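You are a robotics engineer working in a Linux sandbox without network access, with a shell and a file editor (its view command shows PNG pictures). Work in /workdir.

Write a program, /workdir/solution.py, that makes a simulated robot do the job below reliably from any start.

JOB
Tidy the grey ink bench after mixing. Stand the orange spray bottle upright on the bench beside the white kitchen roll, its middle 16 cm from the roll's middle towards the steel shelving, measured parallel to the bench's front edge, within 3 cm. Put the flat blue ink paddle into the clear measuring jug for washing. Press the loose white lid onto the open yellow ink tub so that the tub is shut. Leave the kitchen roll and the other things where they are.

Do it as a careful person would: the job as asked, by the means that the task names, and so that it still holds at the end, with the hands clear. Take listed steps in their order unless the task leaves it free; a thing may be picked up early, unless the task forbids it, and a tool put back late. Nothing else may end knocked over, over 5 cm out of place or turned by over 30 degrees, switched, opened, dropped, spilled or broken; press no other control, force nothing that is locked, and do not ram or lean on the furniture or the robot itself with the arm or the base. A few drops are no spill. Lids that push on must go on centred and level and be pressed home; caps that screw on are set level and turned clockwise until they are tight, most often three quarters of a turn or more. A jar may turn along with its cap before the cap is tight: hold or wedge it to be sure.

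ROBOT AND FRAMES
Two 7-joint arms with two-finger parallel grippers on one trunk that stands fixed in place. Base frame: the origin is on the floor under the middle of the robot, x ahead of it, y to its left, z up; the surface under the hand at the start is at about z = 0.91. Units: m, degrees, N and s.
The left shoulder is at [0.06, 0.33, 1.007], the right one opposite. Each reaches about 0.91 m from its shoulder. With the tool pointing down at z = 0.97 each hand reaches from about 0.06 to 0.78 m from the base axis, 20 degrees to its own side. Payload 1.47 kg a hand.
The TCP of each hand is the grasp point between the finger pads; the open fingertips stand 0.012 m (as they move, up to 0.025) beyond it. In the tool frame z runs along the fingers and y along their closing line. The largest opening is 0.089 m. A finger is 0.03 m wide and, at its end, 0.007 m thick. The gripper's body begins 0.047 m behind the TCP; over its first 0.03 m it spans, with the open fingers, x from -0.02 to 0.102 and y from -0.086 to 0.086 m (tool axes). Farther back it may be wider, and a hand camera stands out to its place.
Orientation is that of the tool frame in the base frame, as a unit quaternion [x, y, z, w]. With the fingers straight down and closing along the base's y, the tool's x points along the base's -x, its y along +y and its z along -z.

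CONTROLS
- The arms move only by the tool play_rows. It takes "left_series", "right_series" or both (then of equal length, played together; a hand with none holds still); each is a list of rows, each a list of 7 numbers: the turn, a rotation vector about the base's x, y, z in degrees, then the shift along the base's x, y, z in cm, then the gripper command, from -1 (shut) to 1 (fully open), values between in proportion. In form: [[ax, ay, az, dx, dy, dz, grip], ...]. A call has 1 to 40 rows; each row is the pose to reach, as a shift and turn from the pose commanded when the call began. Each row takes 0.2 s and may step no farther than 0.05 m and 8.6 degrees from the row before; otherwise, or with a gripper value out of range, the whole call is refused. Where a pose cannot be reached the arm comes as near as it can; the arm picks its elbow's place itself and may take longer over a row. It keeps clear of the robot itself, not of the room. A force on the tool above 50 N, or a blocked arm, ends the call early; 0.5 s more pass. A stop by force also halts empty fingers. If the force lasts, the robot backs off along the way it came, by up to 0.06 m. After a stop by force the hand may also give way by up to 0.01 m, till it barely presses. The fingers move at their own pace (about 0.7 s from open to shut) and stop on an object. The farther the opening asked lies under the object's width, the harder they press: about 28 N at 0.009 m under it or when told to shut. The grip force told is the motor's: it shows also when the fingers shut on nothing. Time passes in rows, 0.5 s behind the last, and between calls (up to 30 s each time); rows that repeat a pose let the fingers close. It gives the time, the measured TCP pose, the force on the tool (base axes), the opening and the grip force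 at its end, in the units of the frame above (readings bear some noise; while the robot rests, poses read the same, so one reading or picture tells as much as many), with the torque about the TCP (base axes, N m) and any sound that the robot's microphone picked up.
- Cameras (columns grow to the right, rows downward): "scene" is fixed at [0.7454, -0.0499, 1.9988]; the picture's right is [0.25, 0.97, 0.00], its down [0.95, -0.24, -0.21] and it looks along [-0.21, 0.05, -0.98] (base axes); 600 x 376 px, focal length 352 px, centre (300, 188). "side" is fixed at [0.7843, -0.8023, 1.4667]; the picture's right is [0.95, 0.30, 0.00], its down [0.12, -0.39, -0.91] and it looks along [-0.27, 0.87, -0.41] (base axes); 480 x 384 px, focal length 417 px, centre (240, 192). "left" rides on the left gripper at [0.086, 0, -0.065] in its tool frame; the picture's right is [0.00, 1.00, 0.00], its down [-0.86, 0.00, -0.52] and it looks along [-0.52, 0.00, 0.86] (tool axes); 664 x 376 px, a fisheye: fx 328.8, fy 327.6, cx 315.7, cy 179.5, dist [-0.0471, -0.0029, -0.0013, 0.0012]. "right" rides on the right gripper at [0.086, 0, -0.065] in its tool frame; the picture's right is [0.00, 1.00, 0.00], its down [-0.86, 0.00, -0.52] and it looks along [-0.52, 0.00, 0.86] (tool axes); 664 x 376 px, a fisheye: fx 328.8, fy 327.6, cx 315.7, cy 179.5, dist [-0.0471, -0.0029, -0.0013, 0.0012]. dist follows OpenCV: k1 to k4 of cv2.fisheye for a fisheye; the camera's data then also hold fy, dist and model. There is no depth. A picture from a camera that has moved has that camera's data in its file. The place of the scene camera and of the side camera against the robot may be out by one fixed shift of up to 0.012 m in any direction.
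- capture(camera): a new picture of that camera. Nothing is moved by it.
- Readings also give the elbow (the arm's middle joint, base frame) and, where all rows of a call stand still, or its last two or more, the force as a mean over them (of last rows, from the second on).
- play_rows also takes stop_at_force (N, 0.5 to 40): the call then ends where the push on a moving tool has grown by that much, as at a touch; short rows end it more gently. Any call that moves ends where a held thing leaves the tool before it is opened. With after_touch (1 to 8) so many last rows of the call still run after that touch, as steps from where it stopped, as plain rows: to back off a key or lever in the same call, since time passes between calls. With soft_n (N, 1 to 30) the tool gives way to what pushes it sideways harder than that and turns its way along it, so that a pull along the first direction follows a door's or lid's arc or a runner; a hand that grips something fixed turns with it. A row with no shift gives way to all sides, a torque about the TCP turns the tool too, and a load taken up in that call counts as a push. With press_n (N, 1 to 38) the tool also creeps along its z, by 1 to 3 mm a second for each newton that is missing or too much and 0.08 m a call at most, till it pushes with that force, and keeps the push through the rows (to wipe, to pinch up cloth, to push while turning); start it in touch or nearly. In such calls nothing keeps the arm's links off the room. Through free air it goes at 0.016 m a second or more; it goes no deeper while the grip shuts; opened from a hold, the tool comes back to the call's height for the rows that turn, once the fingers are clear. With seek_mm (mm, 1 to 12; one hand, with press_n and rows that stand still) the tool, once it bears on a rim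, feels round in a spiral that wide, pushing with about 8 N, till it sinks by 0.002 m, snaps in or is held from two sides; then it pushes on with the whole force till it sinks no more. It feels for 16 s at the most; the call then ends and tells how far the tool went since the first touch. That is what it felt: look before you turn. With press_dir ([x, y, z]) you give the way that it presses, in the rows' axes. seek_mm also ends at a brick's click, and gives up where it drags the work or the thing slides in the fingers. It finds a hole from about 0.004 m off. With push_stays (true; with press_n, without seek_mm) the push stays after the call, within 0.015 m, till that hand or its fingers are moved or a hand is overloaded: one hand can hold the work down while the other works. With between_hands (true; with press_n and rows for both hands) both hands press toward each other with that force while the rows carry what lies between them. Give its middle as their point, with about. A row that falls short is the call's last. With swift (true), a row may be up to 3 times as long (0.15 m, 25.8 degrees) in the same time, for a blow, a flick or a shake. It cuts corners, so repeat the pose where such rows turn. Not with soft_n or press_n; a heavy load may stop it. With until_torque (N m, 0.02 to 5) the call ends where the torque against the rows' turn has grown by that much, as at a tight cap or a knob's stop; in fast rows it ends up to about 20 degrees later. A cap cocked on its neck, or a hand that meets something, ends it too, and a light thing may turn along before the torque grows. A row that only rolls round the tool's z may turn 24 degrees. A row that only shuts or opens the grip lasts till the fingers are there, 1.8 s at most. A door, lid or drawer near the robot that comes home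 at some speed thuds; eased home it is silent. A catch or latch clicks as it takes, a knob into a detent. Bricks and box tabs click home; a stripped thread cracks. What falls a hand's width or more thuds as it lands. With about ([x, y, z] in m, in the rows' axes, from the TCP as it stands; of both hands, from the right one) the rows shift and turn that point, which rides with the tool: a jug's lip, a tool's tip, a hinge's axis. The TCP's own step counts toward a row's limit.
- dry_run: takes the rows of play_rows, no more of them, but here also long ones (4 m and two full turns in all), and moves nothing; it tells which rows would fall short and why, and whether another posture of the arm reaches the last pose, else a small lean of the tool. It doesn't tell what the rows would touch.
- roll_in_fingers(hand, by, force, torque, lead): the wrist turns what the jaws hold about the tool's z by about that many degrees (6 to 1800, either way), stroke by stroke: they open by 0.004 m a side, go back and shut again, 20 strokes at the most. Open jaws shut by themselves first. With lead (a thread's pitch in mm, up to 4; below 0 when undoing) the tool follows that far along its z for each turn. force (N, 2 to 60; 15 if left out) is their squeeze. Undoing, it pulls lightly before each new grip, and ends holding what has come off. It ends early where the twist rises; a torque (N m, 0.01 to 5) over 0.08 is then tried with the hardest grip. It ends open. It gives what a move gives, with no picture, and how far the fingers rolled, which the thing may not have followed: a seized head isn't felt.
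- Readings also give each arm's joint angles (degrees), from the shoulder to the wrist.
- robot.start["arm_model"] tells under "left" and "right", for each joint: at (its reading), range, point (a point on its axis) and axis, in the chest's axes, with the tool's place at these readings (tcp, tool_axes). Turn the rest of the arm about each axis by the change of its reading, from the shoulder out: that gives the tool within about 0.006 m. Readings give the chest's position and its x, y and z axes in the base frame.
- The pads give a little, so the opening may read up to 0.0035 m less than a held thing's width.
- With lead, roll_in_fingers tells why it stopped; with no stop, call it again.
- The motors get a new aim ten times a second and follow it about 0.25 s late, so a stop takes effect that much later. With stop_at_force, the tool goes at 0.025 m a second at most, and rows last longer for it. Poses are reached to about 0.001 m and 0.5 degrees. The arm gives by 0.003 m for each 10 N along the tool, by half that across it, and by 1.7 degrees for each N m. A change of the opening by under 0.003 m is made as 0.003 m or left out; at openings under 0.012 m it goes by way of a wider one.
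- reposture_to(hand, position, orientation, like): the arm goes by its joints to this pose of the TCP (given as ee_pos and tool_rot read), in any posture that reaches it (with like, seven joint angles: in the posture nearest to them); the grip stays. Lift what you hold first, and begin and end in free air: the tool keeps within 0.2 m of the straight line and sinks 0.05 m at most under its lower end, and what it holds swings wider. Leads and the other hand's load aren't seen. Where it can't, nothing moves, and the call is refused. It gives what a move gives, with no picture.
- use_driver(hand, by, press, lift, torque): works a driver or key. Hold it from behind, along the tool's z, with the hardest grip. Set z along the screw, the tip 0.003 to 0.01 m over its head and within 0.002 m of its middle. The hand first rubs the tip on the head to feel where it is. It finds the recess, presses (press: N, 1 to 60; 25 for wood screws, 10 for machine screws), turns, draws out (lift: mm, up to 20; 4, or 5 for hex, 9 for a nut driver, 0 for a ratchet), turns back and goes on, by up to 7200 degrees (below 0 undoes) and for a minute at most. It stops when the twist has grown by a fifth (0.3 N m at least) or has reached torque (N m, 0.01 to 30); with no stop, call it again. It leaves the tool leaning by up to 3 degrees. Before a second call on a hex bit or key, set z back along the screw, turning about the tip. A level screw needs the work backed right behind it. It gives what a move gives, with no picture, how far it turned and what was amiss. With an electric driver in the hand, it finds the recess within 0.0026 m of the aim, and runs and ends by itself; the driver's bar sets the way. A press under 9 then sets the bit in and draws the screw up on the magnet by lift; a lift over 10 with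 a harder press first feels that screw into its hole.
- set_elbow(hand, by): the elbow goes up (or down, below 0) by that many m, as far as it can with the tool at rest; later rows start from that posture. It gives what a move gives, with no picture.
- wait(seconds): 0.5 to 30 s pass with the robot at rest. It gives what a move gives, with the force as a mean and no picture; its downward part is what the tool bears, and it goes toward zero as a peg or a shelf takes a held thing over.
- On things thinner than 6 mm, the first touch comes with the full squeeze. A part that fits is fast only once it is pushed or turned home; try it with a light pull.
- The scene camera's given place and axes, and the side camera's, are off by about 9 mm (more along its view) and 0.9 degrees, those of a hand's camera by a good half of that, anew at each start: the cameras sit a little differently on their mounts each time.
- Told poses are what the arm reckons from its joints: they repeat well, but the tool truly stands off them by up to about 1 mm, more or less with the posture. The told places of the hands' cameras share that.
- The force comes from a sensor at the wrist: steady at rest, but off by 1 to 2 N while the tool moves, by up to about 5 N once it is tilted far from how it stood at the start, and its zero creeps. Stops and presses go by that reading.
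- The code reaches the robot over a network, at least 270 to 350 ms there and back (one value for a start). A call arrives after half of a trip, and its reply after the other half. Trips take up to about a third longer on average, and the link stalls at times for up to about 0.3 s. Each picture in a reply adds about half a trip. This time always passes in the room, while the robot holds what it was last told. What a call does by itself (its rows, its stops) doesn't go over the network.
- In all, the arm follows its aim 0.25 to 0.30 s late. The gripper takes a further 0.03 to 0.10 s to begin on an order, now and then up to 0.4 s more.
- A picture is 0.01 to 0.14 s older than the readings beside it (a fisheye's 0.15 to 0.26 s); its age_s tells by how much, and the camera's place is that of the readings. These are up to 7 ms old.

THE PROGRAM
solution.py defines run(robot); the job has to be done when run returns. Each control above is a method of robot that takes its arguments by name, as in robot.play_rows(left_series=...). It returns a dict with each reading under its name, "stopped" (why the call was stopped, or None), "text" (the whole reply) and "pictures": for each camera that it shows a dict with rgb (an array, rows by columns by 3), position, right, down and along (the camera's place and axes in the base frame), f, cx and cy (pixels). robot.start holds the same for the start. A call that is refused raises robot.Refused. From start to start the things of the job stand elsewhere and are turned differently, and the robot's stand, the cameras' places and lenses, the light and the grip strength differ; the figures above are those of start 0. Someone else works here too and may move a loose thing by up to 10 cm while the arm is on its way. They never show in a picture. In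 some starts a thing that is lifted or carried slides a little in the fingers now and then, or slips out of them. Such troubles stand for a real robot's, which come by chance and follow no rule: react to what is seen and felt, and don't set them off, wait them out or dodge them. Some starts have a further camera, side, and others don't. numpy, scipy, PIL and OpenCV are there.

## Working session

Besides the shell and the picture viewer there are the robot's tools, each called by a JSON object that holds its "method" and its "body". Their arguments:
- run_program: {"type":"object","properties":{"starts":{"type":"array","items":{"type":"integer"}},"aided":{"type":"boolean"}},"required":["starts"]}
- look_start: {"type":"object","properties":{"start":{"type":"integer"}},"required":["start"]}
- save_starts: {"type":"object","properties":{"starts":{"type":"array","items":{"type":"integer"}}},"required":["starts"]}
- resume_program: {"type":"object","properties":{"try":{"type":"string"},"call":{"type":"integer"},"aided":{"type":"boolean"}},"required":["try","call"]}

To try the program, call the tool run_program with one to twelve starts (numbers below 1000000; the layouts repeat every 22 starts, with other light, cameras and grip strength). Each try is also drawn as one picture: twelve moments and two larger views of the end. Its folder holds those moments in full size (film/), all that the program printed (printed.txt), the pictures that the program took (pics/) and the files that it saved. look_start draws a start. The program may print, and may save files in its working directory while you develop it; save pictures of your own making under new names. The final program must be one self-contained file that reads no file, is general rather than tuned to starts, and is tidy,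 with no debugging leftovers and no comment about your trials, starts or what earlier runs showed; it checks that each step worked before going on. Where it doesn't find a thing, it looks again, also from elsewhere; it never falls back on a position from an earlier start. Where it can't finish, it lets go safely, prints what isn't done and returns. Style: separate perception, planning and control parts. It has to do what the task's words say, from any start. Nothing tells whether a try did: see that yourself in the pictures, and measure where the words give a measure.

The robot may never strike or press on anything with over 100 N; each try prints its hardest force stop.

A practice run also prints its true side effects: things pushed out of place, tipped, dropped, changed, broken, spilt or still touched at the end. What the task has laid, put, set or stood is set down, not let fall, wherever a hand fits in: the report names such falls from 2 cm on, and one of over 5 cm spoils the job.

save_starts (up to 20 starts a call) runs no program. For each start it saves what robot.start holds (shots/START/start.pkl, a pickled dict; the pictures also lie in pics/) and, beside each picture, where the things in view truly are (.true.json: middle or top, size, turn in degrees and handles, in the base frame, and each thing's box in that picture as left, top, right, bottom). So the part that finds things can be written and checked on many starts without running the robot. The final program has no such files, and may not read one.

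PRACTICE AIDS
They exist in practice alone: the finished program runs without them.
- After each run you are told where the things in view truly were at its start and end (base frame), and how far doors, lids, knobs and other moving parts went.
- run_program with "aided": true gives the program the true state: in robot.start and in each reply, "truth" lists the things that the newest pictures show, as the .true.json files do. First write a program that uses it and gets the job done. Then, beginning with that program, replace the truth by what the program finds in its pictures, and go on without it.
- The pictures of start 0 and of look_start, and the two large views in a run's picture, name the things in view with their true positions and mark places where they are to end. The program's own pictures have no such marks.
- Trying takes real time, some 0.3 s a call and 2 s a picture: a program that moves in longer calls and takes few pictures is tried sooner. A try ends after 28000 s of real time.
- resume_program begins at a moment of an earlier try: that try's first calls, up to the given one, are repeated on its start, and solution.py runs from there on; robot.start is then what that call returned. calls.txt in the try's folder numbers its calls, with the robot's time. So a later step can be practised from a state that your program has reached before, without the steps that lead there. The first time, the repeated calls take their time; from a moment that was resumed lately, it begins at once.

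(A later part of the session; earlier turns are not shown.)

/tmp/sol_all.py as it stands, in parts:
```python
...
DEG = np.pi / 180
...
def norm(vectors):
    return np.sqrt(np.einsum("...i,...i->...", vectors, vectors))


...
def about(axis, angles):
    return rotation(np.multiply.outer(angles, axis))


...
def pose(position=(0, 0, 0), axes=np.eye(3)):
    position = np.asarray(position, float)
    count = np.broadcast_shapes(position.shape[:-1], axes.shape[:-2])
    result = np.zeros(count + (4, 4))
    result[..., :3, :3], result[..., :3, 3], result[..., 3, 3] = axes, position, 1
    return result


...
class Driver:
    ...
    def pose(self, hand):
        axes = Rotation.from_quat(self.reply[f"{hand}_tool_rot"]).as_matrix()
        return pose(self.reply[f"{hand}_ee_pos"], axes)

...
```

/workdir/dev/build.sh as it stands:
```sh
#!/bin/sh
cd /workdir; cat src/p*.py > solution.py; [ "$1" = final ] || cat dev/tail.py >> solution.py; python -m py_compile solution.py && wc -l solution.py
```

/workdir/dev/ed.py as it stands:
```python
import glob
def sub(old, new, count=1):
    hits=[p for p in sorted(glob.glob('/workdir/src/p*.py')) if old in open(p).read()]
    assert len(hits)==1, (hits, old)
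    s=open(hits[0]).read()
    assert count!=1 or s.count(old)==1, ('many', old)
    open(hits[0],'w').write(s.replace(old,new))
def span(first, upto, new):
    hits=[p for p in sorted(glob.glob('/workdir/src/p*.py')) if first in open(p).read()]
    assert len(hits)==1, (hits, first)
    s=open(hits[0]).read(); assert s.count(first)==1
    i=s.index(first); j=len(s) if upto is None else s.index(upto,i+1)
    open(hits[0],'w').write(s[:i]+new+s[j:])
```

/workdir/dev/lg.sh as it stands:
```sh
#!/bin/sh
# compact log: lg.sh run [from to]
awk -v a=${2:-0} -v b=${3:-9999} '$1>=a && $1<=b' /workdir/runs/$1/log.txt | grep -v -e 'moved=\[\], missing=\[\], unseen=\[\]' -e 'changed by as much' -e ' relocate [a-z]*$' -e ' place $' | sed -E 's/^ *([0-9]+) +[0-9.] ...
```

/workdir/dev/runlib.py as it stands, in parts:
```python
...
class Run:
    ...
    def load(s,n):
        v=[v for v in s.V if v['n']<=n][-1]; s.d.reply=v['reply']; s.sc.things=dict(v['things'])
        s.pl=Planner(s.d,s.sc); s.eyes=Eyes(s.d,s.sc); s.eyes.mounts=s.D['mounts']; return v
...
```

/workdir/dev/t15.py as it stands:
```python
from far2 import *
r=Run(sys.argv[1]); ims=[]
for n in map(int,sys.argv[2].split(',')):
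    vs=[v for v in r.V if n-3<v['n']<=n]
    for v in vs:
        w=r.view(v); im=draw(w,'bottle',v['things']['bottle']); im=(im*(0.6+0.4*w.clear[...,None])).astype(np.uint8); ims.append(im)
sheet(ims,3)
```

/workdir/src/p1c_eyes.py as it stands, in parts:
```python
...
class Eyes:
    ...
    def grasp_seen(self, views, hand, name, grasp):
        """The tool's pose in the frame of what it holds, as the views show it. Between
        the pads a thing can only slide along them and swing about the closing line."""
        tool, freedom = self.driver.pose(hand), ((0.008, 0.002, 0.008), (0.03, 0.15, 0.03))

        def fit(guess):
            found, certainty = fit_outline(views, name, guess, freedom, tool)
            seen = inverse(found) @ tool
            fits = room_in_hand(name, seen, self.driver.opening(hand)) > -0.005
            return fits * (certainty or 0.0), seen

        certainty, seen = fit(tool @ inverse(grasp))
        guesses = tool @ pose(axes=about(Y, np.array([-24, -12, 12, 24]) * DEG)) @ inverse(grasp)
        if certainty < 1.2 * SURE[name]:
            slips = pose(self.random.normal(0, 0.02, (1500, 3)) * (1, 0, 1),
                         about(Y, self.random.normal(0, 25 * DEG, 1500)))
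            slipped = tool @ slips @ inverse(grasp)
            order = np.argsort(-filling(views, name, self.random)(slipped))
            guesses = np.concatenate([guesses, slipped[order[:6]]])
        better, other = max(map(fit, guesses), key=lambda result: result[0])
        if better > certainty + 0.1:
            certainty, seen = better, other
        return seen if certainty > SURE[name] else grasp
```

{"method": "run_program", "body": {"starts": [76,70,56,57,59,61,62,64], "aided": true}}

```text
start 76: the program ran to its end; ended at 651 s after 283 calls; force stops 0; side effects: none; picture: runs/034_start76/film.png
truly, at the start (base frame, m): small spray bottle middle [0.816, -0.053, 0.932], turned 81.0 degrees; ink bench worktop top [0.638, 0.05, 0.91], turned -90.0 degrees; blue ink paddle middle [0.373, 0.245, 0.916], turned -77.0 degrees; measuring jug middle [0.82, -0.182, 0.982], turned 60.0 degrees; yellow ink tub middle [0.47, -0.11, 0.964], turned 90.0 degrees; yellow ink tub lid middle [0.5, 0.02, 0.915], turned 90.0 degrees
truly, at the end (base frame, m): small spray bottle middle [0.634, 0.131, 1.022], turned 134.0 degrees; ink bench worktop top [0.638, 0.05, 0.91], turned -90.0 degrees; blue ink paddle middle [0.83, -0.176, 1.021], turned -134.0 degrees; measuring jug middle [0.82, -0.182, 0.982], turned 60.0 degrees; yellow ink tub middle [0.469, -0.115, 0.964], turned 91.0 degrees; mixing cup middle [0.45, -0.5, 0.955], turned 90.0 degrees
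truly, parts that move: kitchen scale tare button slides from 0 (shut) to 2 (open) mm: -0 at the start, -0 to -0 on the way, -0 at the end; small spray bottle trigger turns from 0 (shut) to 20 (open) degrees: -0 at the start, -0 to -0 on the way, -0 at the end; top ink bench drawer slides from 0 (shut) to 475 (open) mm: 0 at the start, 0 to 0 on the way, 0 at the end; second ink bench drawer slides from 0 (shut) to 475 (open) mm: 0 at the start, 0 to 0 on the way, 0 at the end; left ink bench cupboard door turns from 0 (shut) to 94 (open) degrees: 0 at the start, 0 to 0 on the way, 0 at the end
Setback: the paddle has slipped out of the fingers.
The bench is tidy.

start 70: the program ran to its end; ended at 866 s after 388 calls; force stops 0; side effects: none; picture: runs/034_start70/film.png
truly, at the start (base frame, m): small spray bottle middle [0.726, 0.045, 1.003], turned 56.0 degrees; ink bench worktop top [0.538, 0.05, 0.91], turned -90.0 degrees; blue ink paddle middle [0.285, 0.131, 0.916], turned 90.0 degrees; measuring jug middle [0.73, -0.032, 0.982], turned -156.0 degrees; yellow ink tub middle [0.413, -0.124, 0.964], turned -25.0 degrees; yellow ink tub lid middle [0.4, 0.121, 0.915], turned 90.0 degrees; kitchen roll middle [0.528, 0.404, 1.025], turned 90.0 degrees; scrubbing brush middle [0.554, 0.037, 0.952], turned 92.0 degrees
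truly, at the end (base frame, m): small spray bottle middle [0.536, 0.243, 1.022], turned 152.0 degrees; ink bench worktop top [0.538, 0.05, 0.91], turned -90.0 degrees; blue ink paddle middle [0.761, -0.015, 1.021], turned -114.0 degrees; measuring jug middle [0.736, -0.043, 0.982], turned -155.0 degrees; yellow ink tub middle [0.409, -0.131, 0.964], turned -25.0 degrees; kitchen roll middle [0.528, 0.404, 1.025], turned 90.0 degrees; mixing cup middle [0.35, -0.5, 0.955], turned 90.0 degrees; small spray bottle trigger middle [0.563, 0.229, 1.09], turned to -0.0 degrees (shut 0.0, open 20.0)
truly, parts that move: small spray bottle trigger turns from 0 (shut) to 20 (open) degrees: -0 at the start, -0 to -0 on the way, -0 at the end; kitchen scale tare button slides from 0 (shut) to 2 (open) mm: -0 at the start, -0 to -0 on the way, -0 at the end; top ink bench drawer slides from 0 (shut) to 475 (open) mm: 0 at the start, 0 to 0 on the way, 0 at the end; second ink bench drawer slides from 0 (shut) to 475 (open) mm: 0 at the start, 0 to 0 on the way, 0 at the end
Setback: the bottle has shifted in the fingers.
Setback: the bottle has slipped out of the fingers.
Setback: the bottle has shifted in the fingers.
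The bench is tidy.

start 56: the program ran to its end; ended at 534 s after 233 calls; force stops 0; side effects: none; picture: runs/034_start56/film.png
truly, at the start (base frame, m): small spray bottle middle [0.817, 0.143, 0.932], turned 91.0 degrees; ink bench worktop top [0.638, 0.1, 0.91], turned -90.0 degrees; blue ink paddle middle [0.385, 0.213, 0.916], turned 90.0 degrees; measuring jug middle [0.57, -0.122, 0.982], turned -3.0 degrees; yellow ink tub middle [0.375, -0.038, 0.964], turned 175.0 degrees; yellow ink tub lid middle [0.5, 0.203, 0.915], turned 90.0 degrees
truly, at the end (base frame, m): small spray bottle middle [0.622, 0.332, 1.022], turned 105.0 degrees; ink bench worktop top [0.638, 0.1, 0.91], turned -90.0 degrees; blue ink paddle middle [0.579, -0.128, 1.021], turned 164.0 degrees; measuring jug middle [0.57, -0.122, 0.982], turned -3.0 degrees; yellow ink tub middle [0.375, -0.043, 0.964], turned 177.0 degrees; mixing cup middle [0.45, -0.45, 0.955], turned 90.0 degrees
truly, parts that move: kitchen scale tare button slides from 0 (shut) to 2 (open) mm: -0 at the start, -0 to -0 on the way, -0 at the end; small spray bottle trigger turns from 0 (shut) to 20 (open) degrees: -0 at the start, -0 to -0 on the way, -0 at the end; top ink bench drawer slides from 0 (shut) to 475 (open) mm: 0 at the start, 0 to 0 on the way, 0 at the end; second ink bench drawer slides from 0 (shut) to 475 (open) mm: 0 at the start, 0 to 0 on the way, 0 at the end; left ink bench cupboard door turns from 0 (shut) to 94 (open) degrees: 0 at the start, 0 to 0 on the way, 0 at the end
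The bench is tidy.

start 57: the program ran to its end; ended at 706 s after 306 calls; force stops 0; side effects: none; picture: runs/034_start57/film.png
truly, at the start (base frame, m): small spray bottle middle [0.817, 0.093, 0.932], turned 91.0 degrees; ink bench worktop top [0.638, 0.05, 0.91], turned -90.0 degrees; blue ink paddle middle [0.477, 0.346, 0.916], turned -179.0 degrees; measuring jug middle [0.762, -0.132, 0.982], turned 88.0 degrees; yellow ink tub middle [0.514, -0.105, 0.964], turned -113.0 degrees; yellow ink tub lid middle [0.5, 0.153, 0.915], turned 90.0 degrees
truly, at the end (base frame, m): small spray bottle middle [0.661, 0.376, 1.022], turned 165.0 degrees; ink bench worktop top [0.638, 0.05, 0.91], turned -90.0 degrees; blue ink paddle middle [0.755, -0.121, 1.02], turned -77.0 degrees; measuring jug middle [0.762, -0.132, 0.982], turned 88.0 degrees; yellow ink tub middle [0.51, -0.112, 0.964], turned -113.0 degrees; mixing cup middle [0.45, -0.5, 0.955], turned 90.0 degrees
truly, parts that move: kitchen scale tare button slides from 0 (shut) to 2 (open) mm: -0 at the start, -0 to -0 on the way, -0 at the end; small spray bottle trigger turns from 0 (shut) to 20 (open) degrees: -0 at the start, -0 to -0 on the way, -0 at the end; top ink bench drawer slides from 0 (shut) to 475 (open) mm: 0 at the start, 0 to 0 on the way, 0 at the end; second ink bench drawer slides from 0 (shut) to 475 (open) mm: 0 at the start, 0 to 0 on the way, 0 at the end
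Setback: the bottle is not where it was.
Setback: the bottle is not where it was.
The bench is tidy.

start 59: the program ran to its end; ended at 589 s after 255 calls; force stops 0; side effects: none; picture: runs/034_start59/film.png
truly, at the start (base frame, m): small spray bottle middle [0.817, 0.171, 0.932], turned 91.0 degrees; ink bench worktop top [0.638, 0.1, 0.91], turned -90.0 degrees; blue ink paddle middle [0.385, 0.241, 0.916], turned 90.0 degrees; measuring jug middle [0.478, -0.157, 0.982], turned 105.0 degrees; yellow ink tub middle [0.506, 0.08, 0.964], turned 170.0 degrees; yellow ink tub lid middle [0.5, 0.231, 0.915], turned 90.0 degrees; sponge middle [0.55, -0.32, 0.926]
truly, at the end (base frame, m): small spray bottle middle [0.638, 0.377, 1.022], turned 91.0 degrees; ink bench worktop top [0.638, 0.1, 0.91], turned -90.0 degrees; blue ink paddle middle [0.478, -0.197, 1.021], turned 76.0 degrees; measuring jug middle [0.478, -0.157, 0.982], turned 105.0 degrees; yellow ink tub middle [0.503, 0.073, 0.964], turned 170.0 degrees; mixing cup middle [0.45, -0.45, 0.955], turned 90.0 degrees; small spray bottle trigger middle [0.639, 0.346, 1.09], turned to -0.0 degrees (shut 0.0, open 20.0)
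truly, parts that move: kitchen scale tare button slides from 0 (shut) to 2 (open) mm: -0 at the start, -0 to -0 on the way, -0 at the end; small spray bottle trigger turns from 0 (shut) to 20 (open) degrees: -0 at the start, -0 to -0 on the way, -0 at the end; top ink bench drawer slides from 0 (shut) to 475 (open) mm: 0 at the start, 0 to 0 on the way, 0 at the end; second ink bench drawer slides from 0 (shut) to 475 (open) mm: 0 at the start, 0 to 0 on the way, 0 at the end; left ink bench cupboard door turns from 0 (shut) to 94 (open) degrees: 0 at the start, 0 to 0 on the way, 0 at the end
The bench is tidy.

start 61: the program ran to its end; ended at 559 s after 240 calls; force stops 0; side effects: none; picture: runs/034_start61/film.png
truly, at the start (base frame, m): small spray bottle middle [0.767, 0.132, 0.932], turned 91.0 degrees; ink bench worktop top [0.588, 0.05, 0.91], turned -90.0 degrees; blue ink paddle middle [0.335, 0.202, 0.916], turned 90.0 degrees; measuring jug middle [0.767, -0.203, 0.982], turned -81.0 degrees; yellow ink tub middle [0.327, -0.138, 0.964], turned 94.0 degrees; yellow ink tub lid middle [0.45, 0.192, 0.915], turned 90.0 degrees
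truly, at the end (base frame, m): small spray bottle middle [0.61, 0.383, 1.022], turned -167.0 degrees; ink bench worktop top [0.588, 0.05, 0.91], turned -90.0 degrees; blue ink paddle middle [0.789, -0.18, 1.021], turned -162.0 degrees; measuring jug middle [0.767, -0.203, 0.982], turned -81.0 degrees; yellow ink tub middle [0.326, -0.144, 0.964], turned 95.0 degrees; mixing cup middle [0.4, -0.5, 0.955], turned 90.0 degrees; small spray bottle trigger middle [0.64, 0.39, 1.09], turned to -0.0 degrees (shut 0.0, open 20.0)
truly, parts that move: kitchen scale tare button slides from 0 (shut) to 2 (open) mm: -0 at the start, -0 to -0 on the way, -0 at the end; small spray bottle trigger turns from 0 (shut) to 20 (open) degrees: -0 at the start, -0 to -0 on the way, -0 at the end
The bench is tidy.

start 62: the program ran to its end; ended at 615 s after 259 calls; force stops 0; side effects: none; picture: runs/034_start62/film.png
truly, at the start (base frame, m): small spray bottle middle [0.867, 0.107, 0.932], turned 91.0 degrees; ink bench worktop top [0.688, 0.05, 0.91], turned -90.0 degrees; blue ink paddle middle [0.409, 0.306, 0.916], turned -81.0 degrees; measuring jug middle [0.827, -0.134, 0.982], turned -82.0 degrees; yellow ink tub middle [0.483, -0.065, 0.964], turned 31.0 degrees
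truly, at the end (base frame, m): small spray bottle middle [0.71, 0.228, 1.022], turned 150.0 degrees; ink bench worktop top [0.688, 0.05, 0.91], turned -90.0 degrees; blue ink paddle middle [0.849, -0.112, 1.021], turned -161.0 degrees; measuring jug middle [0.827, -0.134, 0.982], turned -83.0 degrees; yellow ink tub middle [0.482, -0.07, 0.964], turned 31.0 degrees
truly, parts that move: small spray bottle trigger turns from 0 (shut) to 20 (open) degrees: -0 at the start, -0 to -0 on the way, -0 at the end; top ink bench drawer slides from 0 (shut) to 475 (open) mm: 0 at the start, 0 to 0 on the way, 0 at the end; second ink bench drawer slides from 0 (shut) to 475 (open) mm: 0 at the start, 0 to 0 on the way, 0 at the end; kitchen scale tare button slides from 0 (shut) to 2 (open) mm: -0 at the start, -0 to -0 on the way, -0 at the end; left ink bench cupboard door turns from 0 (shut) to 94 (open) degrees: 0 at the start, 0 to 0 on the way, 0 at the end
Setback: the paddle is no longer before the fingers.
The bench is tidy.

start 64: the program ran to its end; ended at 592 s after 254 calls; force stops 0; side effects: none; picture: runs/034_start64/film.png
truly, at the start (base frame, m): small spray bottle middle [0.817, 0.106, 0.932], turned 91.0 degrees; ink bench worktop top [0.638, 0.05, 0.91], turned -90.0 degrees; blue ink paddle middle [0.385, 0.176, 0.916], turned 90.0 degrees; measuring jug middle [0.83, -0.087, 0.982], turned -151.0 degrees; yellow ink tub middle [0.499, -0.086, 0.964], turned 0.0 degrees; sponge middle [0.55, -0.37, 0.926]; yellow ink tub lid middle [0.5, 0.166, 0.915], turned 90.0 degrees
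truly, at the end (base frame, m): small spray bottle middle [0.666, 0.369, 1.022], turned 160.0 degrees; ink bench worktop top [0.638, 0.05, 0.91], turned -90.0 degrees; blue ink paddle middle [0.82, -0.066, 1.02], turned -31.0 degrees; measuring jug middle [0.83, -0.087, 0.982], turned -151.0 degrees; yellow ink tub middle [0.495, -0.091, 0.964], turned 0.0 degrees; mixing cup middle [0.45, -0.5, 0.955], turned 90.0 degrees
truly, parts that move: kitchen scale tare button slides from 0 (shut) to 2 (open) mm: -0 at the start, -0 to -0 on the way, -0 at the end; small spray bottle trigger turns from 0 (shut) to 20 (open) degrees: -0 at the start, -0 to -0 on the way, -0 at the end; top ink bench drawer slides from 0 (shut) to 475 (open) mm: 0 at the start, 0 to 0 on the way, 0 at the end; second ink bench drawer slides from 0 (shut) to 475 (open) mm: 0 at the start, 0 to 0 on the way, 0 at the end; third ink bench drawer slides from 0 (shut) to 475 (open) mm: 0 at the start, 0 to 0 on the way, 0 at the end; left ink bench cupboard door turns from 0 (shut) to 94 (open) degrees: 0 at the start, 0 to 0 on the way, 0 at the end
Setback: the paddle is no longer before the fingers.
The bench is tidy.
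```

```bash
cd /workdir; sh dev/lg.sh 034_start70 20 330 | grep -v -e ' carry ' -e ' m .* True' | cut -c1-150; echo; sh dev/lg.sh 034_start57 20 200 | grep -v -e ' carry ' -e 'seen' | cut -c1-150
```

```text
20 find bottle err[0.6,-0.0,-0.3] paddle err[-0.7,-0.9,-0.5] brush err[-1.8,-0.5,-0.5] tub err[-0.3,0.0,-0.5] roll err[-1.5,-1.6,0.0] lid err[-0.3,-0.
20 pick bottle
20  plan left c50.6 (.073 .000 -.002) tilt-5.0 cam+1 
25  review Review(moved=[],missing=[],unseen=[roll]) {bot: 0.89,pad: 0.95,bru: 0.94,tub: 0.84,rol: None,lid: 0.84,jug: 0.28} 
30  grip left .0797 
34 seen bottle (.070 .000 -.008) tilt15.8 cam+1 was (.073 .000 -.004) tilt-5.5 cam+1 cert 0.22 err[0.2,0.6,0.4] w.0797 tt 72 
38  seen bottle (.063 .001 -.013) tilt51.1 cam+1 was (.070 .000 -.008) tilt15.8 cam+1 cert 0.97 err[-0.7,0.1,0.1] w.0797 tt 114 
38  place SETBACK the bottle has shifted in the fingers
41 seen bottle (.063 .001 -.014) tilt50.9 cam+1 was (.063 .001 -.013) tilt51.1 cam+1 cert 0.97 err[-0.6,0.0,-0.1] w.0797 tt 114 
41 place LOOSE
46  review Review(moved=[],missing=[],unseen=[roll]) {pad: 0.95,bru: 0.92,tub: 0.82,rol: None,lid: 0.84,jug: 0.26} 
46  seen bottle (.064 .001 -.013) tilt50.7 cam+1 was (.063 .001 -.014) tilt50.9 cam+1 cert 0.94 err[-1.3,-0.2,0.7] w.0797 tt 95 
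46  lower (.538 .215 .942) yaw22 el-5
49   touch True dz 0.7 F[ 0.4 -0.7 -3.4] [20,2,-3,129,-69,34,91] 
52   seen bottle (.063 .001 -.015) tilt50.6 cam+1 was (.064 .001 -.013) tilt50.7 cam+1 cert 0.95 err[-0.8,0.5,-0.5] w.0797 tt 95 
66 pick bottle
66  plan left c24.9 (.085 .000 .000) tilt-15.0 cam+1 
71  review Review(moved=[],missing=[],unseen=[roll]) {bot: 0.88,pad: 0.92,bru: 0.92,tub: 0.82,rol: None,lid: 0.82,jug: 0.27} 
76  grip left .0790 
80 seen bottle (.085 -.000 .000) tilt-15.0 cam+1 was (.085 -.000 .000) tilt-15.0 cam+1 cert 0.57 err[-0.8,1.5,42.8] w.0800 tt 95 
81     ! play_rows {'stopped': 'stopped in row 5 (left hand): the held thing left the tool
81  place SETBACK a move was cut short: stopped in row 5 (left hand): the held thing left the tool
87 find bottle err[-1.1,1.9,0.2] 
98 pick bottle
98  plan left c24.7 (.085 .000 .000) tilt-15.0 cam+1 
104  review Review(moved=[],missing=[],unseen=[roll]) {pad: 0.92,bru: 0.94,tub: 0.82,rol: None,lid: 0.81,jug: 0.27,bot: 0.88} 
109  grip left .0790 
113 seen bottle (.084 -.000 .000) tilt-13.5 cam+1 was (.087 -.001 -.000) tilt-15.2 cam+1 cert 0.63 err[-2.3,-0.5,0.6] w.0790 tt 97 
117  seen bottle (.082 -.001 -.005) tilt4.9 cam+1 was (.084 -.000 .000) tilt-13.5 cam+1 cert 0.95 err[-0.1,-0.4,0.3] w.0790 tt 106 
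117  place SETBACK the bottle has shifted in the fingers
120 seen bottle (.082 -.001 -.005) tilt5.1 cam+1 was (.082 -.001 -.005) tilt4.9 cam+1 cert 0.38 err[-0.2,-0.2,0.3] w.0790 tt 106 
124  seen bottle (.083 -.002 -.005) tilt4.8 cam+1 was (.082 -.001 -.005) tilt5.1 cam+1 cert 0.9 err[-0.4,0.1,0.1] w.0790 tt 80 
128  seen bottle (.082 -.002 -.006) tilt4.7 cam+1 was (.083 -.002 -.005) tilt4.8 cam+1 cert 0.91 err[-0.4,-1.0,-0.5] w.0790 tt 70 
133  review Review(moved=[],missing=[],unseen=[roll]) {pad: 0.94,bru: 0.93,tub: 0.83,rol: None,lid: 0.85,jug: 0.28} 
135   review Review(moved=[],missing=[],unseen=[roll]) {rol: None} 
137   review Review(moved=[],missing=[],unseen=[roll]) {rol: None} 
137   m roll None None (.527 .402 .910) yaw0 el0 err[-1.5,-1.6,0.0] 
138  seen bottle (.081 -.001 -.007) tilt4.2 cam+1 was (.082 -.002 -.006) tilt4.7 cam+1 cert 0.86 err[0.5,-1.0,-1.0] w.0790 tt 94 
138  lower (.654 .328 .942) yaw-83 el-5
141   touch True dz -1.0 F[-0.3  0.4 -3.7] [5,33,4,76,-2,75,-75] 
144   seen bottle (.082 -.002 -.007) tilt3.4 cam+1 was (.081 -.001 -.007) tilt4.2 cam+1 cert 0.89 err[-0.6,-0.7,-0.8] w.0790 tt 95 
158 pick bottle
158  plan left c9.8 (.085 .000 .000) tilt-35.0 cam-1 
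163  review Review(moved=[],missing=[],unseen=[roll]) {pad: 0.96,bru: 0.97,tub: 0.83,rol: None,lid: 0.86,jug: 0.2,bot: 0.98} 
168  grip left .0797 
172 seen bottle (.084 .001 -.004) tilt-17.8 cam-1 was (.085 .001 .000) tilt-35.1 cam-1 cert 0.93 err[2.4,-3.6,-1.3] w.0797 tt 110 
176  seen bottle (.083 .000 -.007) tilt-10.9 cam-1 was (.084 .001 -.004) tilt-17.8 cam-1 cert 1.0 err[1.7,-2.8,-0.1] w.0797 tt 109 
180  seen bottle (.083 .001 -.008) tilt-6.6 cam-1 was (.083 .000 -.007) tilt-10.9 cam-1 cert 0.93 err[-0.1,-4.4,-0.2] w.0797 tt 106 
185  review Review(moved=[],missing=[],unseen=[roll]) {pad: 0.95,bru: 0.91,tub: 0.83,rol: None,lid: 0.85,jug: 0.27} 
187   review Review(moved=[],missing=[],unseen=[roll]) {rol: None} 
192  seen bottle (.082 .000 -.009) tilt-4.4 cam-1 was (.083 .001 -.008) tilt-6.6 cam-1 cert 0.88 err[-0.7,-4.1,-0.4] w.0797 tt 107 
192  lower (.768 .322 .942) yaw-127 el-5
195   touch True dz 1.0 F[ 0.   0.3 -4.5] [-6,39,25,69,-25,72,73] 
198   seen bottle (.080 .000 -.009) tilt-2.3 cam-1 was (.082 .000 -.009) tilt-4.4 cam-1 cert 0.99 err[-1.2,-5.4,-0.3] w.0797 tt 95 
212 pick bottle
212  plan left c7.3 (.085 .000 .003) tilt-35.0 cam-1 
217  review Review(moved=[],missing=[],unseen=[roll]) {pad: 0.95,bru: 0.99,tub: 0.83,rol: None,lid: 0.83,jug: 0.27,bot: 0.95} 
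222  grip left .0790 
226 seen bottle (.085 .001 .002) tilt-32.9 cam-1 was (.086 .000 .003) tilt-35.0 cam-1 cert 0.97 err[-0.2,-4.3,-1.2] w.0790 tt 95 
230  seen bottle (.086 .000 .004) tilt-33.5 cam-1 was (.085 .001 .002) tilt-32.9 cam-1 cert 0.98 err[-2.8,-3.6,-0.8] w.0790 tt 84 
234  seen bottle (.086 -.000 .001) tilt-33.2 cam-1 was (.086 .000 .004) tilt-33.5 cam-1 cert 0.76 err[-3.1,0.6,-0.2] w.0790 tt 38 
239  review Review(moved=[],missing=[],unseen=[roll]) {pad: 0.95,bru: 0.92,tub: 0.83,rol: None,lid: 0.84,jug: 0.26} 
241   review Review(moved=[],missing=[],unseen=[roll]) {rol: None} 
246  seen bottle (.084 .001 .003) tilt-33.0 cam-1 was (.086 -.000 .001) tilt-33.2 cam-1 cert 0.83 err[-2.9,0.2,3.5] w.0790 tt 2 
246  lower (.525 .245 .910) yaw-120 el90
249   touch True dz 3.8 F[ 0.  -0.6 -3.2] [25,1,8,124,-60,74,-57] 
252   seen bottle (.083 .001 .004) tilt-33.4 cam-1 was (.084 .001 .003) tilt-33.0 cam-1 cert 0.64 err[-3.0,-0.0,3.7] w.0790 tt 2 
266 pick paddle
266  plan right c19.1 (-.080 .000 .023) tilt-5.0 cam-1 
277  grip right .0220 
281 seen paddle (-.081 -.001 .023) tilt-4.3 cam-1 was (-.081 .000 .023) tilt-5.0 cam-1 cert 0.86 err[-1.3,2.6,-1.3] w.0220 tt 0 
285  seen paddle (-.082 -.002 .021) tilt-1.3 cam-1 was (-.081 -.001 .023) tilt-4.3 cam-1 cert 0.46 err[-1.6,0.1,-0.7] w.0220 tt 17 
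289  seen paddle (-.081 .000 .020) tilt-1.2 cam-1 was (-.082 -.002 .021) tilt-1.3 cam-1 cert 0.89 err[-0.2,-0.5,0.1] w.0220 tt 43 
294  seen paddle (-.083 .000 .024) tilt-1.9 cam-1 was (-.081 .000 .020) tilt-1.2 cam-1 cert 0.99 err[0.7,1.3,-2.9] w.0220 tt 64 
294  lower (.757 .000 1.028) yaw-120 el-63
297   touch False dz -3.1 F[ 1.2 -1.2  1.8] [16,34,5,71,66,38,-83] 
302  review Review(moved=[paddle],missing=[],unseen=[]) {pad: 0.97} 
311 clamp (.400 .120 .910) yaw120 el0 (.413 -.124 .910) yaw75 el0 
311 bring 
319  review Review(moved=[],missing=[],unseen=[roll]) {pad: 0.97,bru: 0.98,tub: 0.77,rol: None,lid: 0.87,jug: 0.24,bot: 0.84} 
329  deliver 

20 find bottle err[2.4,1.1,0.2] paddle err[1.4,-0.3,-0.5] brush err[0.2,-0.6,-0.5] tub err[1.2,0.4,-0.5] roll err[0.7,-0.5,0.0] lid err[0.2,-0.8,-0.2]
20 pick bottle
20  plan left c29.1 (.085 .000 .000) tilt25.0 cam+1 
25  m bottle True 0.91 (.706 .098 .942) yaw1 el-5 err[1.4,0.7,0.2] 
27  m bottle True 1.0 (.706 .098 .942) yaw1 el-5 err[0.8,0.9,0.2] 
29  m bottle True 1.0 (.706 .098 .942) yaw1 el-5 err[0.7,0.8,0.2] 
30  grip left .0792 
47  lower (.701 .200 .942) yaw83 el-5
50   touch True dz 0.1 F[-0.4  0.2 -4.3] [28,42,-27,68,-2,74,91] 
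62  m bottle True 0.96 (.701 .201 .942) yaw84 el-5 err[-1.1,0.7,0.2] 
67 pick bottle
67  plan left c9.4 (.085 .000 .003) tilt-10.0 cam+1 
72  m bottle True 0.91 (.701 .200 .942) yaw83 el-5 err[-1.0,-0.5,0.2] 
74  m bottle True 0.83 (.700 .199 .942) yaw83 el-5 err[-1.1,-1.3,0.2] 
76  m bottle True 0.62 (.701 .199 .942) yaw84 el-5 err[-1.1,-1.0,0.2] 
77  grip left .0792 
94  lower (.653 .377 .910) yaw-105 el90
97   touch True dz 0.2 F[-0.2  0.5 -2.7] [59,38,-52,104,-59,63,122] 
109  m bottle True 0.82 (.654 .379 .910) yaw-106 el90 err[-0.1,0.7,0.5] 
114 pick paddle
114  plan left c23.3 (-.011 .000 .025) tilt-20.0 cam-1 
120  m paddle True 0.96 (.478 .345 .915) yaw-179 el0 err[1.3,-0.6,-0.5] 
122  m paddle True 0.99 (.480 .345 .915) yaw-180 el0 err[3.2,-0.5,-0.5] 
124  m paddle True 1.0 (.481 .345 .915) yaw-180 el0 err[4.1,-0.8,-0.5] 
125  grip left .0220 
142  lower (.466 .424 .915) yaw-71 el0
145   touch True dz -0.0 F[0.  0.3 1.3] [20,-1,-26,122,-19,70,111] 
154  m paddle True 0.97 (.465 .425 .915) yaw-71 el0 err[0.1,0.5,-0.5] 
159 pick paddle
159  plan left c20.8 (-.105 -.000 .024) tilt15.0 cam-1 
164  m paddle True 0.96 (.466 .423 .915) yaw-71 el0 err[1.0,-0.6,-0.5] 
166  m paddle True 0.96 (.467 .423 .915) yaw-71 el0 err[1.5,-1.4,-0.5] 
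168  m paddle True 0.98 (.467 .422 .915) yaw-71 el0 err[2.0,-2.1,-0.5] 
169  grip left .0220 
186  lower (.753 -.118 1.028) yaw-75 el-63
189   touch False dz -1.9 F[1.7 2.1 1.7] [22,40,-8,79,121,69,-124] 
198  m paddle True 0.89 (.756 -.120 1.019) yaw-76 el-60 err[0.7,0.7,-1.5] 
```

```bash
cd /workdir && for r in 62 64; do sh dev/lg.sh 034_start$r | grep -B8 -A6 'no longer' | cut -c1-150; echo; done; sh dev/lg.sh 034_start76 20 200 | grep -v -e ' carry ' -e ' m .* True' | cut -c1-150
```

```text
99  lower (.703 .234 .910) yaw-120 el90
102   touch True dz 2.6 F[-2.3 -1.3 -4.8] [16,34,18,88,-82,85,-60] 
105   seen bottle (.084 .001 -.007) tilt-18.2 cam-1 was (.084 .001 -.007) tilt-18.7 cam-1 cert 0.6 err[-1.0,2.4,2.4] w.0794 tt 0 
114  m bottle True 0.85 (.703 .233 .910) yaw-119 el90 err[-0.6,1.3,0.5] 
119 pick paddle
119  plan left c22.0 (-.013 .000 .024) tilt-15.0 cam+1 
125  m paddle True 0.99 (.409 .308 .915) yaw-81 el0 err[-0.2,1.5,-0.5] 
127  m paddle False 1.0 (.423 .238 .915) yaw-81 el0 err[-3.6,11.4,-0.5] 
128  pick SETBACK the paddle is no longer before the fingers
135  m paddle True 0.98 (.427 .229 .915) yaw-81 el0 err[-0.5,2.3,-0.5] 
140 pick paddle
140  plan right c19.5 (-.091 .000 .024) tilt-15.0 cam-1 
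146  m paddle True 0.95 (.426 .228 .915) yaw-81 el0 err[-0.8,1.3,-0.5] 
148  m paddle True 1.0 (.426 .226 .915) yaw-81 el0 err[-0.7,-1.2,-0.5] 
150  m paddle True 1.0 (.426 .225 .915) yaw-81 el0 err[-0.7,-1.5,-0.5] 

97   touch True dz 5.4 F[ 0.7 -0.3 -4.2] [-1,18,16,103,-66,68,-67] 
100   seen bottle (.079 .001 .006) tilt-36.0 cam-1 was (.082 .001 .005) tilt-35.6 cam-1 cert 0.85 err[-3.3,-2.9,7.2] w.0792 tt 0 
105  review Review(moved=[bottle],missing=[],unseen=[]) {bot: 0.83} 
109  m bottle True 0.85 (.659 .374 .910) yaw-113 el90 err[-0.8,2.6,0.5] 
114 pick paddle
114  plan left c14.4 (-.095 .000 .025) tilt30.0 cam-1 
120  m paddle True 0.94 (.384 .175 .915) yaw90 el0 err[-0.7,-0.8,-0.5] 
122  m paddle False 0.96 (.396 .231 .915) yaw91 el0 err[-0.9,4.3,-0.5] 
123  pick SETBACK the paddle is no longer before the fingers
130  m paddle True 0.97 (.396 .227 .915) yaw91 el0 err[-0.8,0.4,-0.5] 
135 pick paddle
135  plan right c18.9 (-.107 .000 .025) tilt20.0 cam-1 
141  m paddle True 0.94 (.397 .229 .915) yaw91 el0 err[-0.3,1.8,-0.5] 
143  m paddle True 0.93 (.396 .229 .915) yaw91 el0 err[-0.8,2.2,-0.5] 
145  m paddle True 0.95 (.396 .227 .915) yaw91 el0 err[-0.9,-0.1,-0.5] 

20 find bottle err[0.6,0.5,0.2] paddle err[-0.5,0.2,-0.5] brush err[-1.3,-0.7,-0.5] tub err[0.0,0.5,-0.5] roll err[-0.6,-1.1,0.0] lid err[-1.1,0.4,-0.
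20 pick bottle
20  plan right c60.0 (.085 .000 .000) tilt35.0 cam+1 
30  grip right .0789 
34 seen bottle (.084 -.001 -.001) tilt34.8 cam+1 was (.086 -.001 -.000) tilt35.1 cam+1 cert 1.0 err[-0.1,0.4,-1.5] w.0789 tt 95 
38  seen bottle (.085 -.000 .001) tilt35.4 cam+1 was (.084 -.001 -.001) tilt34.8 cam+1 cert 1.0 err[-0.5,1.5,0.0] w.0789 tt 104 
42  seen bottle (.085 -.000 -.000) tilt35.3 cam+1 was (.085 -.000 .001) tilt35.4 cam+1 cert 0.99 err[-2.0,-0.5,-0.5] w.0789 tt 104 
47  seen bottle (.084 -.001 -.004) tilt37.7 cam+1 was (.085 -.000 -.000) tilt35.3 cam+1 cert 0.97 err[-1.5,-0.1,-1.6] w.0789 tt 97 
47  lower (.486 .234 .942) yaw102 el-5
49   touch True dz 15.6 F[-0.8  1.7  0.5] [45,48,12,59,19,53,-59] 
52   seen bottle (.084 -.001 -.019) tilt37.8 cam+1 was (.084 -.001 -.004) tilt37.7 cam+1 cert 0.98 err[-1.2,-1.9,-1.6] w.0789 tt 95 
66 pick bottle
66  plan left c8.6 (.085 .000 .000) tilt-35.0 cam-1 
71  review Review(moved=[],missing=[lid],unseen=[]) {bot: 0.97,pad: 0.86,bru: 0.91,tub: 0.79,rol: 0.77,lid: 0.48,jug: 0.37} 
76  grip left .0796 
80 seen bottle (.085 .001 -.000) tilt-34.2 cam-1 was (.085 -.000 -.000) tilt-34.8 cam-1 cert 0.99 err[-2.9,0.5,0.7] w.0796 tt 96 
84  seen bottle (.084 .001 -.000) tilt-30.6 cam-1 was (.085 .001 -.000) tilt-34.2 cam-1 cert 0.94 err[-2.3,2.5,1.4] w.0796 tt 50 
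88  seen bottle (.082 .001 .000) tilt-31.0 cam-1 was (.084 .001 -.000) tilt-30.6 cam-1 cert 0.82 err[-1.7,-0.1,4.9] w.0796 tt 16 
93  review Review(moved=[],missing=[lid],unseen=[]) {pad: 0.93,bru: 0.93,tub: 0.76,rol: 0.66,lid: 0.39,jug: 0.38} 
93  seen bottle (.083 -.000 .001) tilt-31.5 cam-1 was (.082 .001 .000) tilt-31.0 cam-1 cert 0.82 err[-2.4,-0.3,3.3] w.0796 tt 2 
93  lower (.627 .136 .910) yaw-135 el90
96   touch True dz 3.3 F[ 0.6 -0.3 -3.2] [20,19,19,103,-71,72,-64] 
99   seen bottle (.082 -.000 .001) tilt-31.3 cam-1 was (.083 -.000 .001) tilt-31.5 cam-1 cert 0.79 err[-2.3,-0.7,4.7] w.0796 tt 0 
113 pick paddle
113  plan right c19.9 (-.091 .000 .024) tilt-15.0 cam-1 
119  review Review(moved=[],missing=[lid],unseen=[]) {bot: 0.8,pad: 0.96,bru: 0.93,tub: 0.82,rol: 0.83,lid: 0.45,jug: 0.38} 
124  grip right .0219 
125     ! play_rows {'stopped': 'stopped in row 5 (right hand): the held thing left the tool
131 find paddle err[-0.8,0.8,-0.5] 
142 pick paddle
142  plan right c20.0 (-.091 .000 .024) tilt-15.0 cam-1 
148  review Review(moved=[],missing=[lid],unseen=[]) {bot: 0.79,bru: 0.93,tub: 0.82,rol: 0.83,lid: 0.46,jug: 0.38,pad: 0.96} 
153  grip right .0219 
157 seen paddle (-.092 -.000 .021) tilt-13.4 cam-1 was (-.092 .001 .025) tilt-15.3 cam-1 cert 0.9 err[0.5,-0.9,-1.1] w.0219 tt 0 
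161  seen paddle (-.091 -.001 .022) tilt-17.9 cam-1 was (-.092 -.000 .021) tilt-13.4 cam-1 cert 0.83 err[3.1,-9.3,7.0] w.0219 tt 44 
165  seen paddle (-.092 -.000 .020) tilt-10.6 cam-1 was (-.091 -.001 .022) tilt-17.9 cam-1 cert 0.88 err[-0.2,-0.4,-0.2] w.0219 tt 70 
170  seen paddle (-.092 .001 .020) tilt-10.6 cam-1 was (-.092 -.000 .020) tilt-10.6 cam-1 cert 0.92 err[-1.5,-0.6,-0.7] w.0219 tt 64 
170  lower (.833 -.173 1.028) yaw-135 el-63
173   touch True dz -2.0 F[-1.7  2.7  1.4] [3,38,5,67,80,35,-93] 
178  review Review(moved=[paddle],missing=[],unseen=[]) {pad: 1.0} 
187 clamp (.509 .090 .910) yaw120 el0 (.470 -.109 .910) yaw105 el0 
187 slide 
188  grip right .0000 
195  touch True dz -0.3 F[-0.2 -0.2  1.4] [35,19,4,97,-1,65,-80] 
196  press None [.509  .0903 .9435] F[-0.1 -1.1  4.4] 
```

```bash
cd /workdir && ls runs/034_start57 runs/034_start57/film; sh dev/lg.sh 034_start57 198 400 | grep -v -e ' carry ' | cut -c1-170; cat runs/034_start57/printed.txt
```

```text
runs/034_start57:
calls.txt
dev.pkl
film
film.png
log.txt
pics
printed.txt
solution.py

runs/034_start57/film:
00_0s.png
01_52s.png
02_120s.png
03_193s.png
04_264s.png
05_345s.png
06_411s.png
07_453s.png
08_516s.png
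09_600s.png
10_666s.png
11_706s.png
198  m paddle True 0.89 (.756 -.120 1.019) yaw-76 el-60 err[0.7,0.7,-1.5] 
203 clamp (.500 .152 .910) yaw75 el0 (.515 -.105 .910) yaw75 el0 
203 bring 
211  review Review(moved=[bottle],missing=[],unseen=[]) {bot: 0.65,pad: 0.99,bru: 0.97,tub: 0.72,rol: 0.76,lid: 0.88,jug: 0.3} 
213   m bottle True 0.67 (.657 .389 .910) yaw-116 el90 err[2.1,10.2,0.5] 
215  bring SETBACK the bottle is not where it was
223  m lid True 0.89 (.500 .153 .910) yaw0 el0 err[0.2,0.5,-0.2] 
228 review Review(moved=[bottle],missing=[],unseen=[]) {bot: 0.82,pad: 0.99,bru: 1.0,tub: 0.85,rol: 0.84,lid: 0.89,jug: 0.27} 
234  m bottle True 0.79 (.654 .378 .910) yaw-106 el90 err[-0.7,0.4,0.5] 
235 clamp (.500 .153 .910) yaw75 el0 (.515 -.105 .910) yaw75 el0 
235 bring 
241  m lid True 0.88 (.500 .153 .910) yaw0 el0 err[-0.2,0.2,-0.2] 
245  m lid True 0.69 (.498 .154 .910) yaw0 el0 err[-1.7,0.6,-0.2] 
250  deliver 
257   m tub True 0.81 (.515 -.105 .910) yaw0 el0 err[0.6,0.1,-0.5] 
263   hook True 1 calls 6 borne -0.2 (.513 -.111 1.014) yaw75 el-0
275  m lid True 0.88 (.509 -.113 1.012) yaw75 el-0 err[-0.3,-0.8,-0.2] 
280 press 
281  grip right .0000 
288  touch True dz -0.6 F[-0.12 -0.18  0.03] [34,4,-9,100,1,77,-5] 
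289     ! play_rows {'heard': 'snap'}
289  press None [ .5108 -.1122  1.0445] F[-2.79 -1.42 17.05] 
297  m lid True 0.85 (.510 -.113 1.012) yaw75 el-0 err[-0.0,-0.8,0.7] 
306 END {'bottle': '(.654 .378 .910) yaw-106 el90','paddle': '(.756 -.120 1.019) yaw-76 el-60','roll': '(.657 .537 .910) yaw0 el0','lid': '(.510 -.113 1.012) yaw75 el-0'}
Setback: the bottle is not where it was.
Setback: the bottle is not where it was.
The bench is tidy.
```

```bash
cd /workdir/dev && python t15.py 034_start70 80,113
```

```text
(no output)
```

View /workdir/dev/a.png

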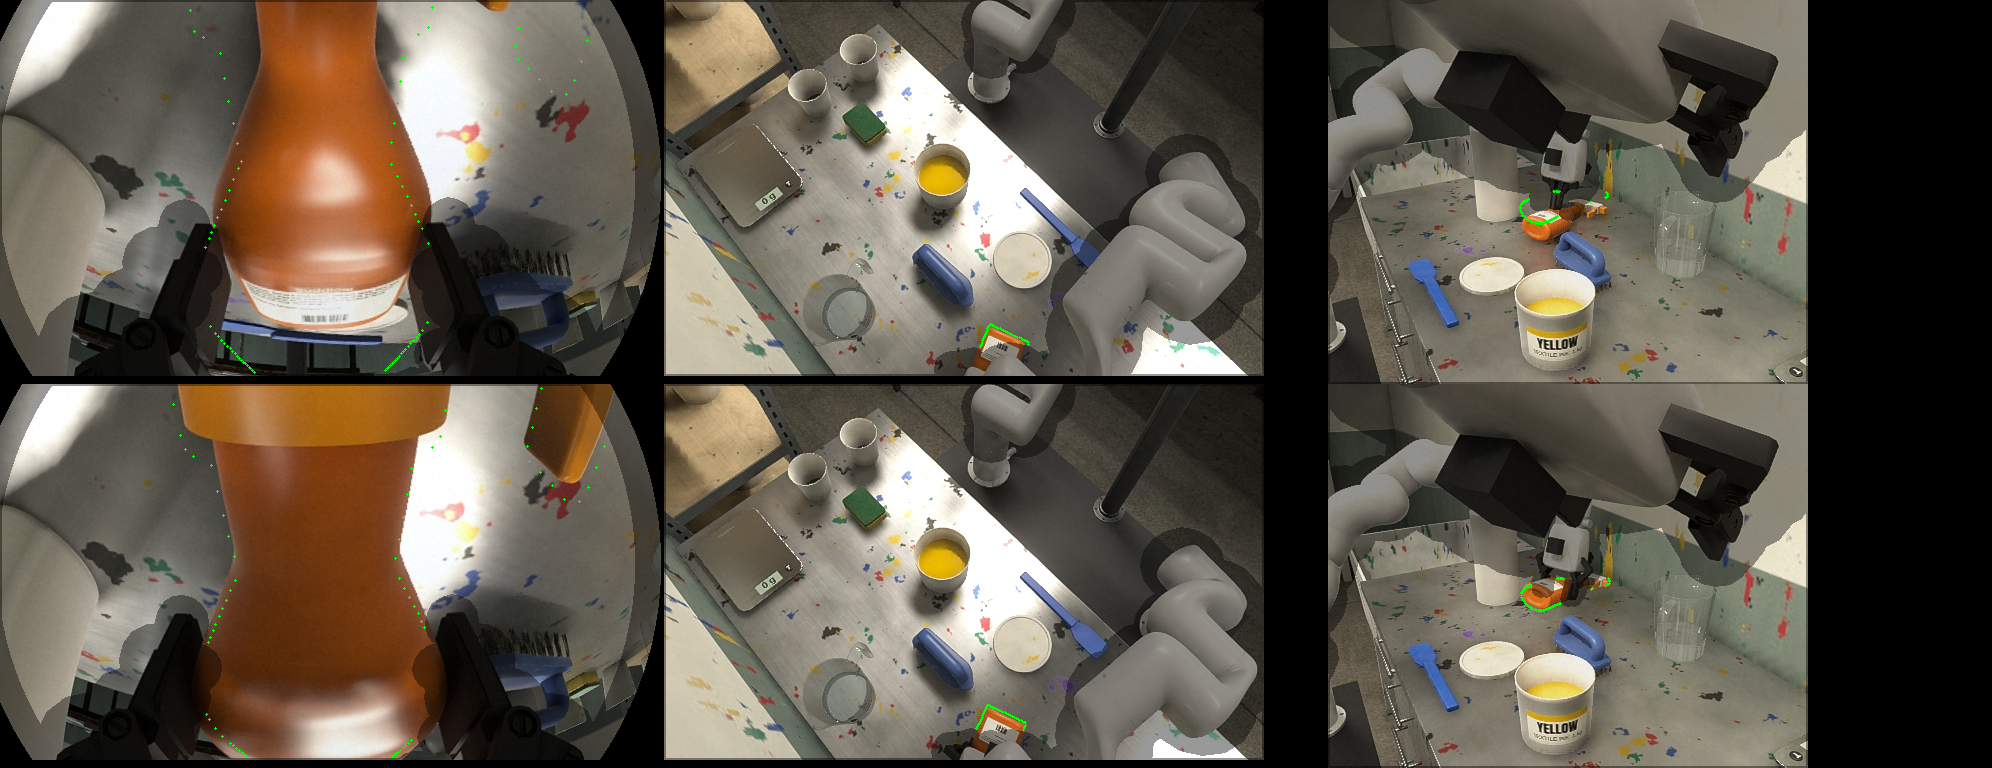

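```bash
cd /workdir/dev && cat > e5.py <<'E'
from ed import *
sub('''            slips = pose(self.random.normal(0, 0.02, (1500, 3)) * (1, 0, 1),
                         about(Y, self.random.normal(0, 25 * DEG, 1500)))
''','''            downward = -tool[2, :3]
            slips = pose(self.random.normal(0.015 * downward, 0.02, (3000, 3)) * (1, 0, 1),
                         about(Y, self.random.normal(0, 25 * DEG, 3000)))
''')
E
python e5.py && sh build.sh && python t14.py $(cd ../runs; ls -d 034_*) > t14.out 2>&1; grep -c ^ok t14.out; grep -v ^ok t14.out; grep '034_start70 80' t14.out
cat > judge.py <<'E'
from far2 import *
import re
for f in sorted(sum([glob.glob('/workdir/runs/%s*'%a) for a in sys.argv[1:]],[])):
    try: D=pickle.load(open(f+'/dev.pkl','rb'))
    except Exception: print(f,'no pkl'); continue
    T=D['views'][-1]['truth']; log=open(f+'/log.txt').read()
    c,yaw,tilt,n=T['bottle']; a=np.deg2rad(yaw)
    off=c-T['roll'][0]-(0,-.16,0)
    print(os.path.basename(f),'bottle off',np.round(off[:2]*1e3),'%.0f tilt %d'%(norm(off[:2])*1e3,tilt),'paddle-jug',np.round((T['paddle'][0]-T['jug'][0])*1e3),'snap' in log,'lid',np.round((T['lid'][0]-T['tub'][0])*1e3,1))
E
python judge.py 033 034
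```

```text
2547 solution.py
115
BAD 034_start57 129 paddle true 0 prior 0 seen 6 err 1.1 age 0 room 28 shift 6 [0.2s]
BAD 034_start57 142 paddle true 6 prior 1 seen 13 err 2.5 age 0 room 30 shift 6 [0.3s]
BAD 034_start64 94 bottle true 2 prior 3 seen 3 err 6.1 age 0 room 8 shift 2 [0.3s]
BAD 034_start64 100 bottle true 0 prior 0 seen 1 err 8.4 age 0 room 6 shift 2 [0.3s]
BAD 034_start70 80 bottle true 95 prior 95 seen 95 err 42.8 age 0 room 9 shift 0 [0.7s]
BAD 034_start70 198 bottle true 95 prior 95 seen 97 err 5.6 age 0 room 25 shift 2 [0.3s]
BAD 034_start76 88 bottle true 16 prior 16 seen 16 err 5.2 age 0 room 15 shift 1 [0.3s]
BAD 034_start76 99 bottle true 0 prior 0 seen 0 err 5.3 age 0 room 14 shift 1 [0.3s]
BAD 034_start76 161 paddle true 44 prior 43 seen 39 err 12.0 age 0 room 29 shift 1 [0.2s]
BAD 034_start70 80 bottle true 95 prior 95 seen 95 err 42.8 age 0 room 9 shift 0 [0.7s]
033_start58 bottle off [ 2. -5.] 5 tilt 0 paddle-jug [-25. -13.  38.] True lid [ 0.  0. 52.]
033_start63 bottle off [4. 2.] 4 tilt 0 paddle-jug [-17. -21.  38.] True lid [ 0.  0. 52.]
033_start66 bottle off [ 4. -8.] 9 tilt 0 paddle-jug [28. -1. 37.] True lid [ 0.  0. 52.]
033_start70 bottle off [ 2. -3.] 4 tilt 0 paddle-jug [-27.   6.  38.] True lid [ 0.  0. 52.]
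033_start72 bottle off [ 7. -1.] 7 tilt 0 paddle-jug [24.  8. 39.] True lid [ 0.  0. 52.]
033_start74 bottle off [-2. -6.] 6 tilt 0 paddle-jug [-28.   2.  37.] True lid [ 0.  0. 52.]
033_start75 bottle off [ 2. -5.] 5 tilt 0 paddle-jug [21. 12. 39.] True lid [ 0.  0. 52.]
033_start76 bottle off [ 0. -4.] 4 tilt 0 paddle-jug [24. -7. 39.] True lid [ 0.  0. 52.]
034_start56 bottle off [-2. -7.] 7 tilt 0 paddle-jug [24. -7. 39.] True lid [ 0.  0. 52.]
034_start57 bottle off [ 5. -1.] 5 tilt 0 paddle-jug [-6. 26. 38.] True lid [ 0.  0. 52.]
034_start59 bottle off [-2. -4.] 4 tilt 0 paddle-jug [ -4. -26.  39.] True lid [ 0.  0. 52.]
034_start61 bottle off [6. 2.] 6 tilt 0 paddle-jug [24.  8. 39.] True lid [ 0.  0. 52.]
034_start62 bottle off [  4. -15.] 16 tilt 0 paddle-jug [24.  7. 39.] True lid [ 0.  0. 52.]
034_start64 bottle off [7. 2.] 7 tilt 0 paddle-jug [-23.  14.  38.] True lid [ 0.  0. 52.]
034_start70 bottle off [ 8. -1.] 8 tilt 0 paddle-jug [11. 22. 39.] True lid [ 0.  0. 52.]
034_start76 bottle off [ 4. -4.] 6 tilt 0 paddle-jug [17. 19. 39.] True lid [ 0.  0. 52.]
```

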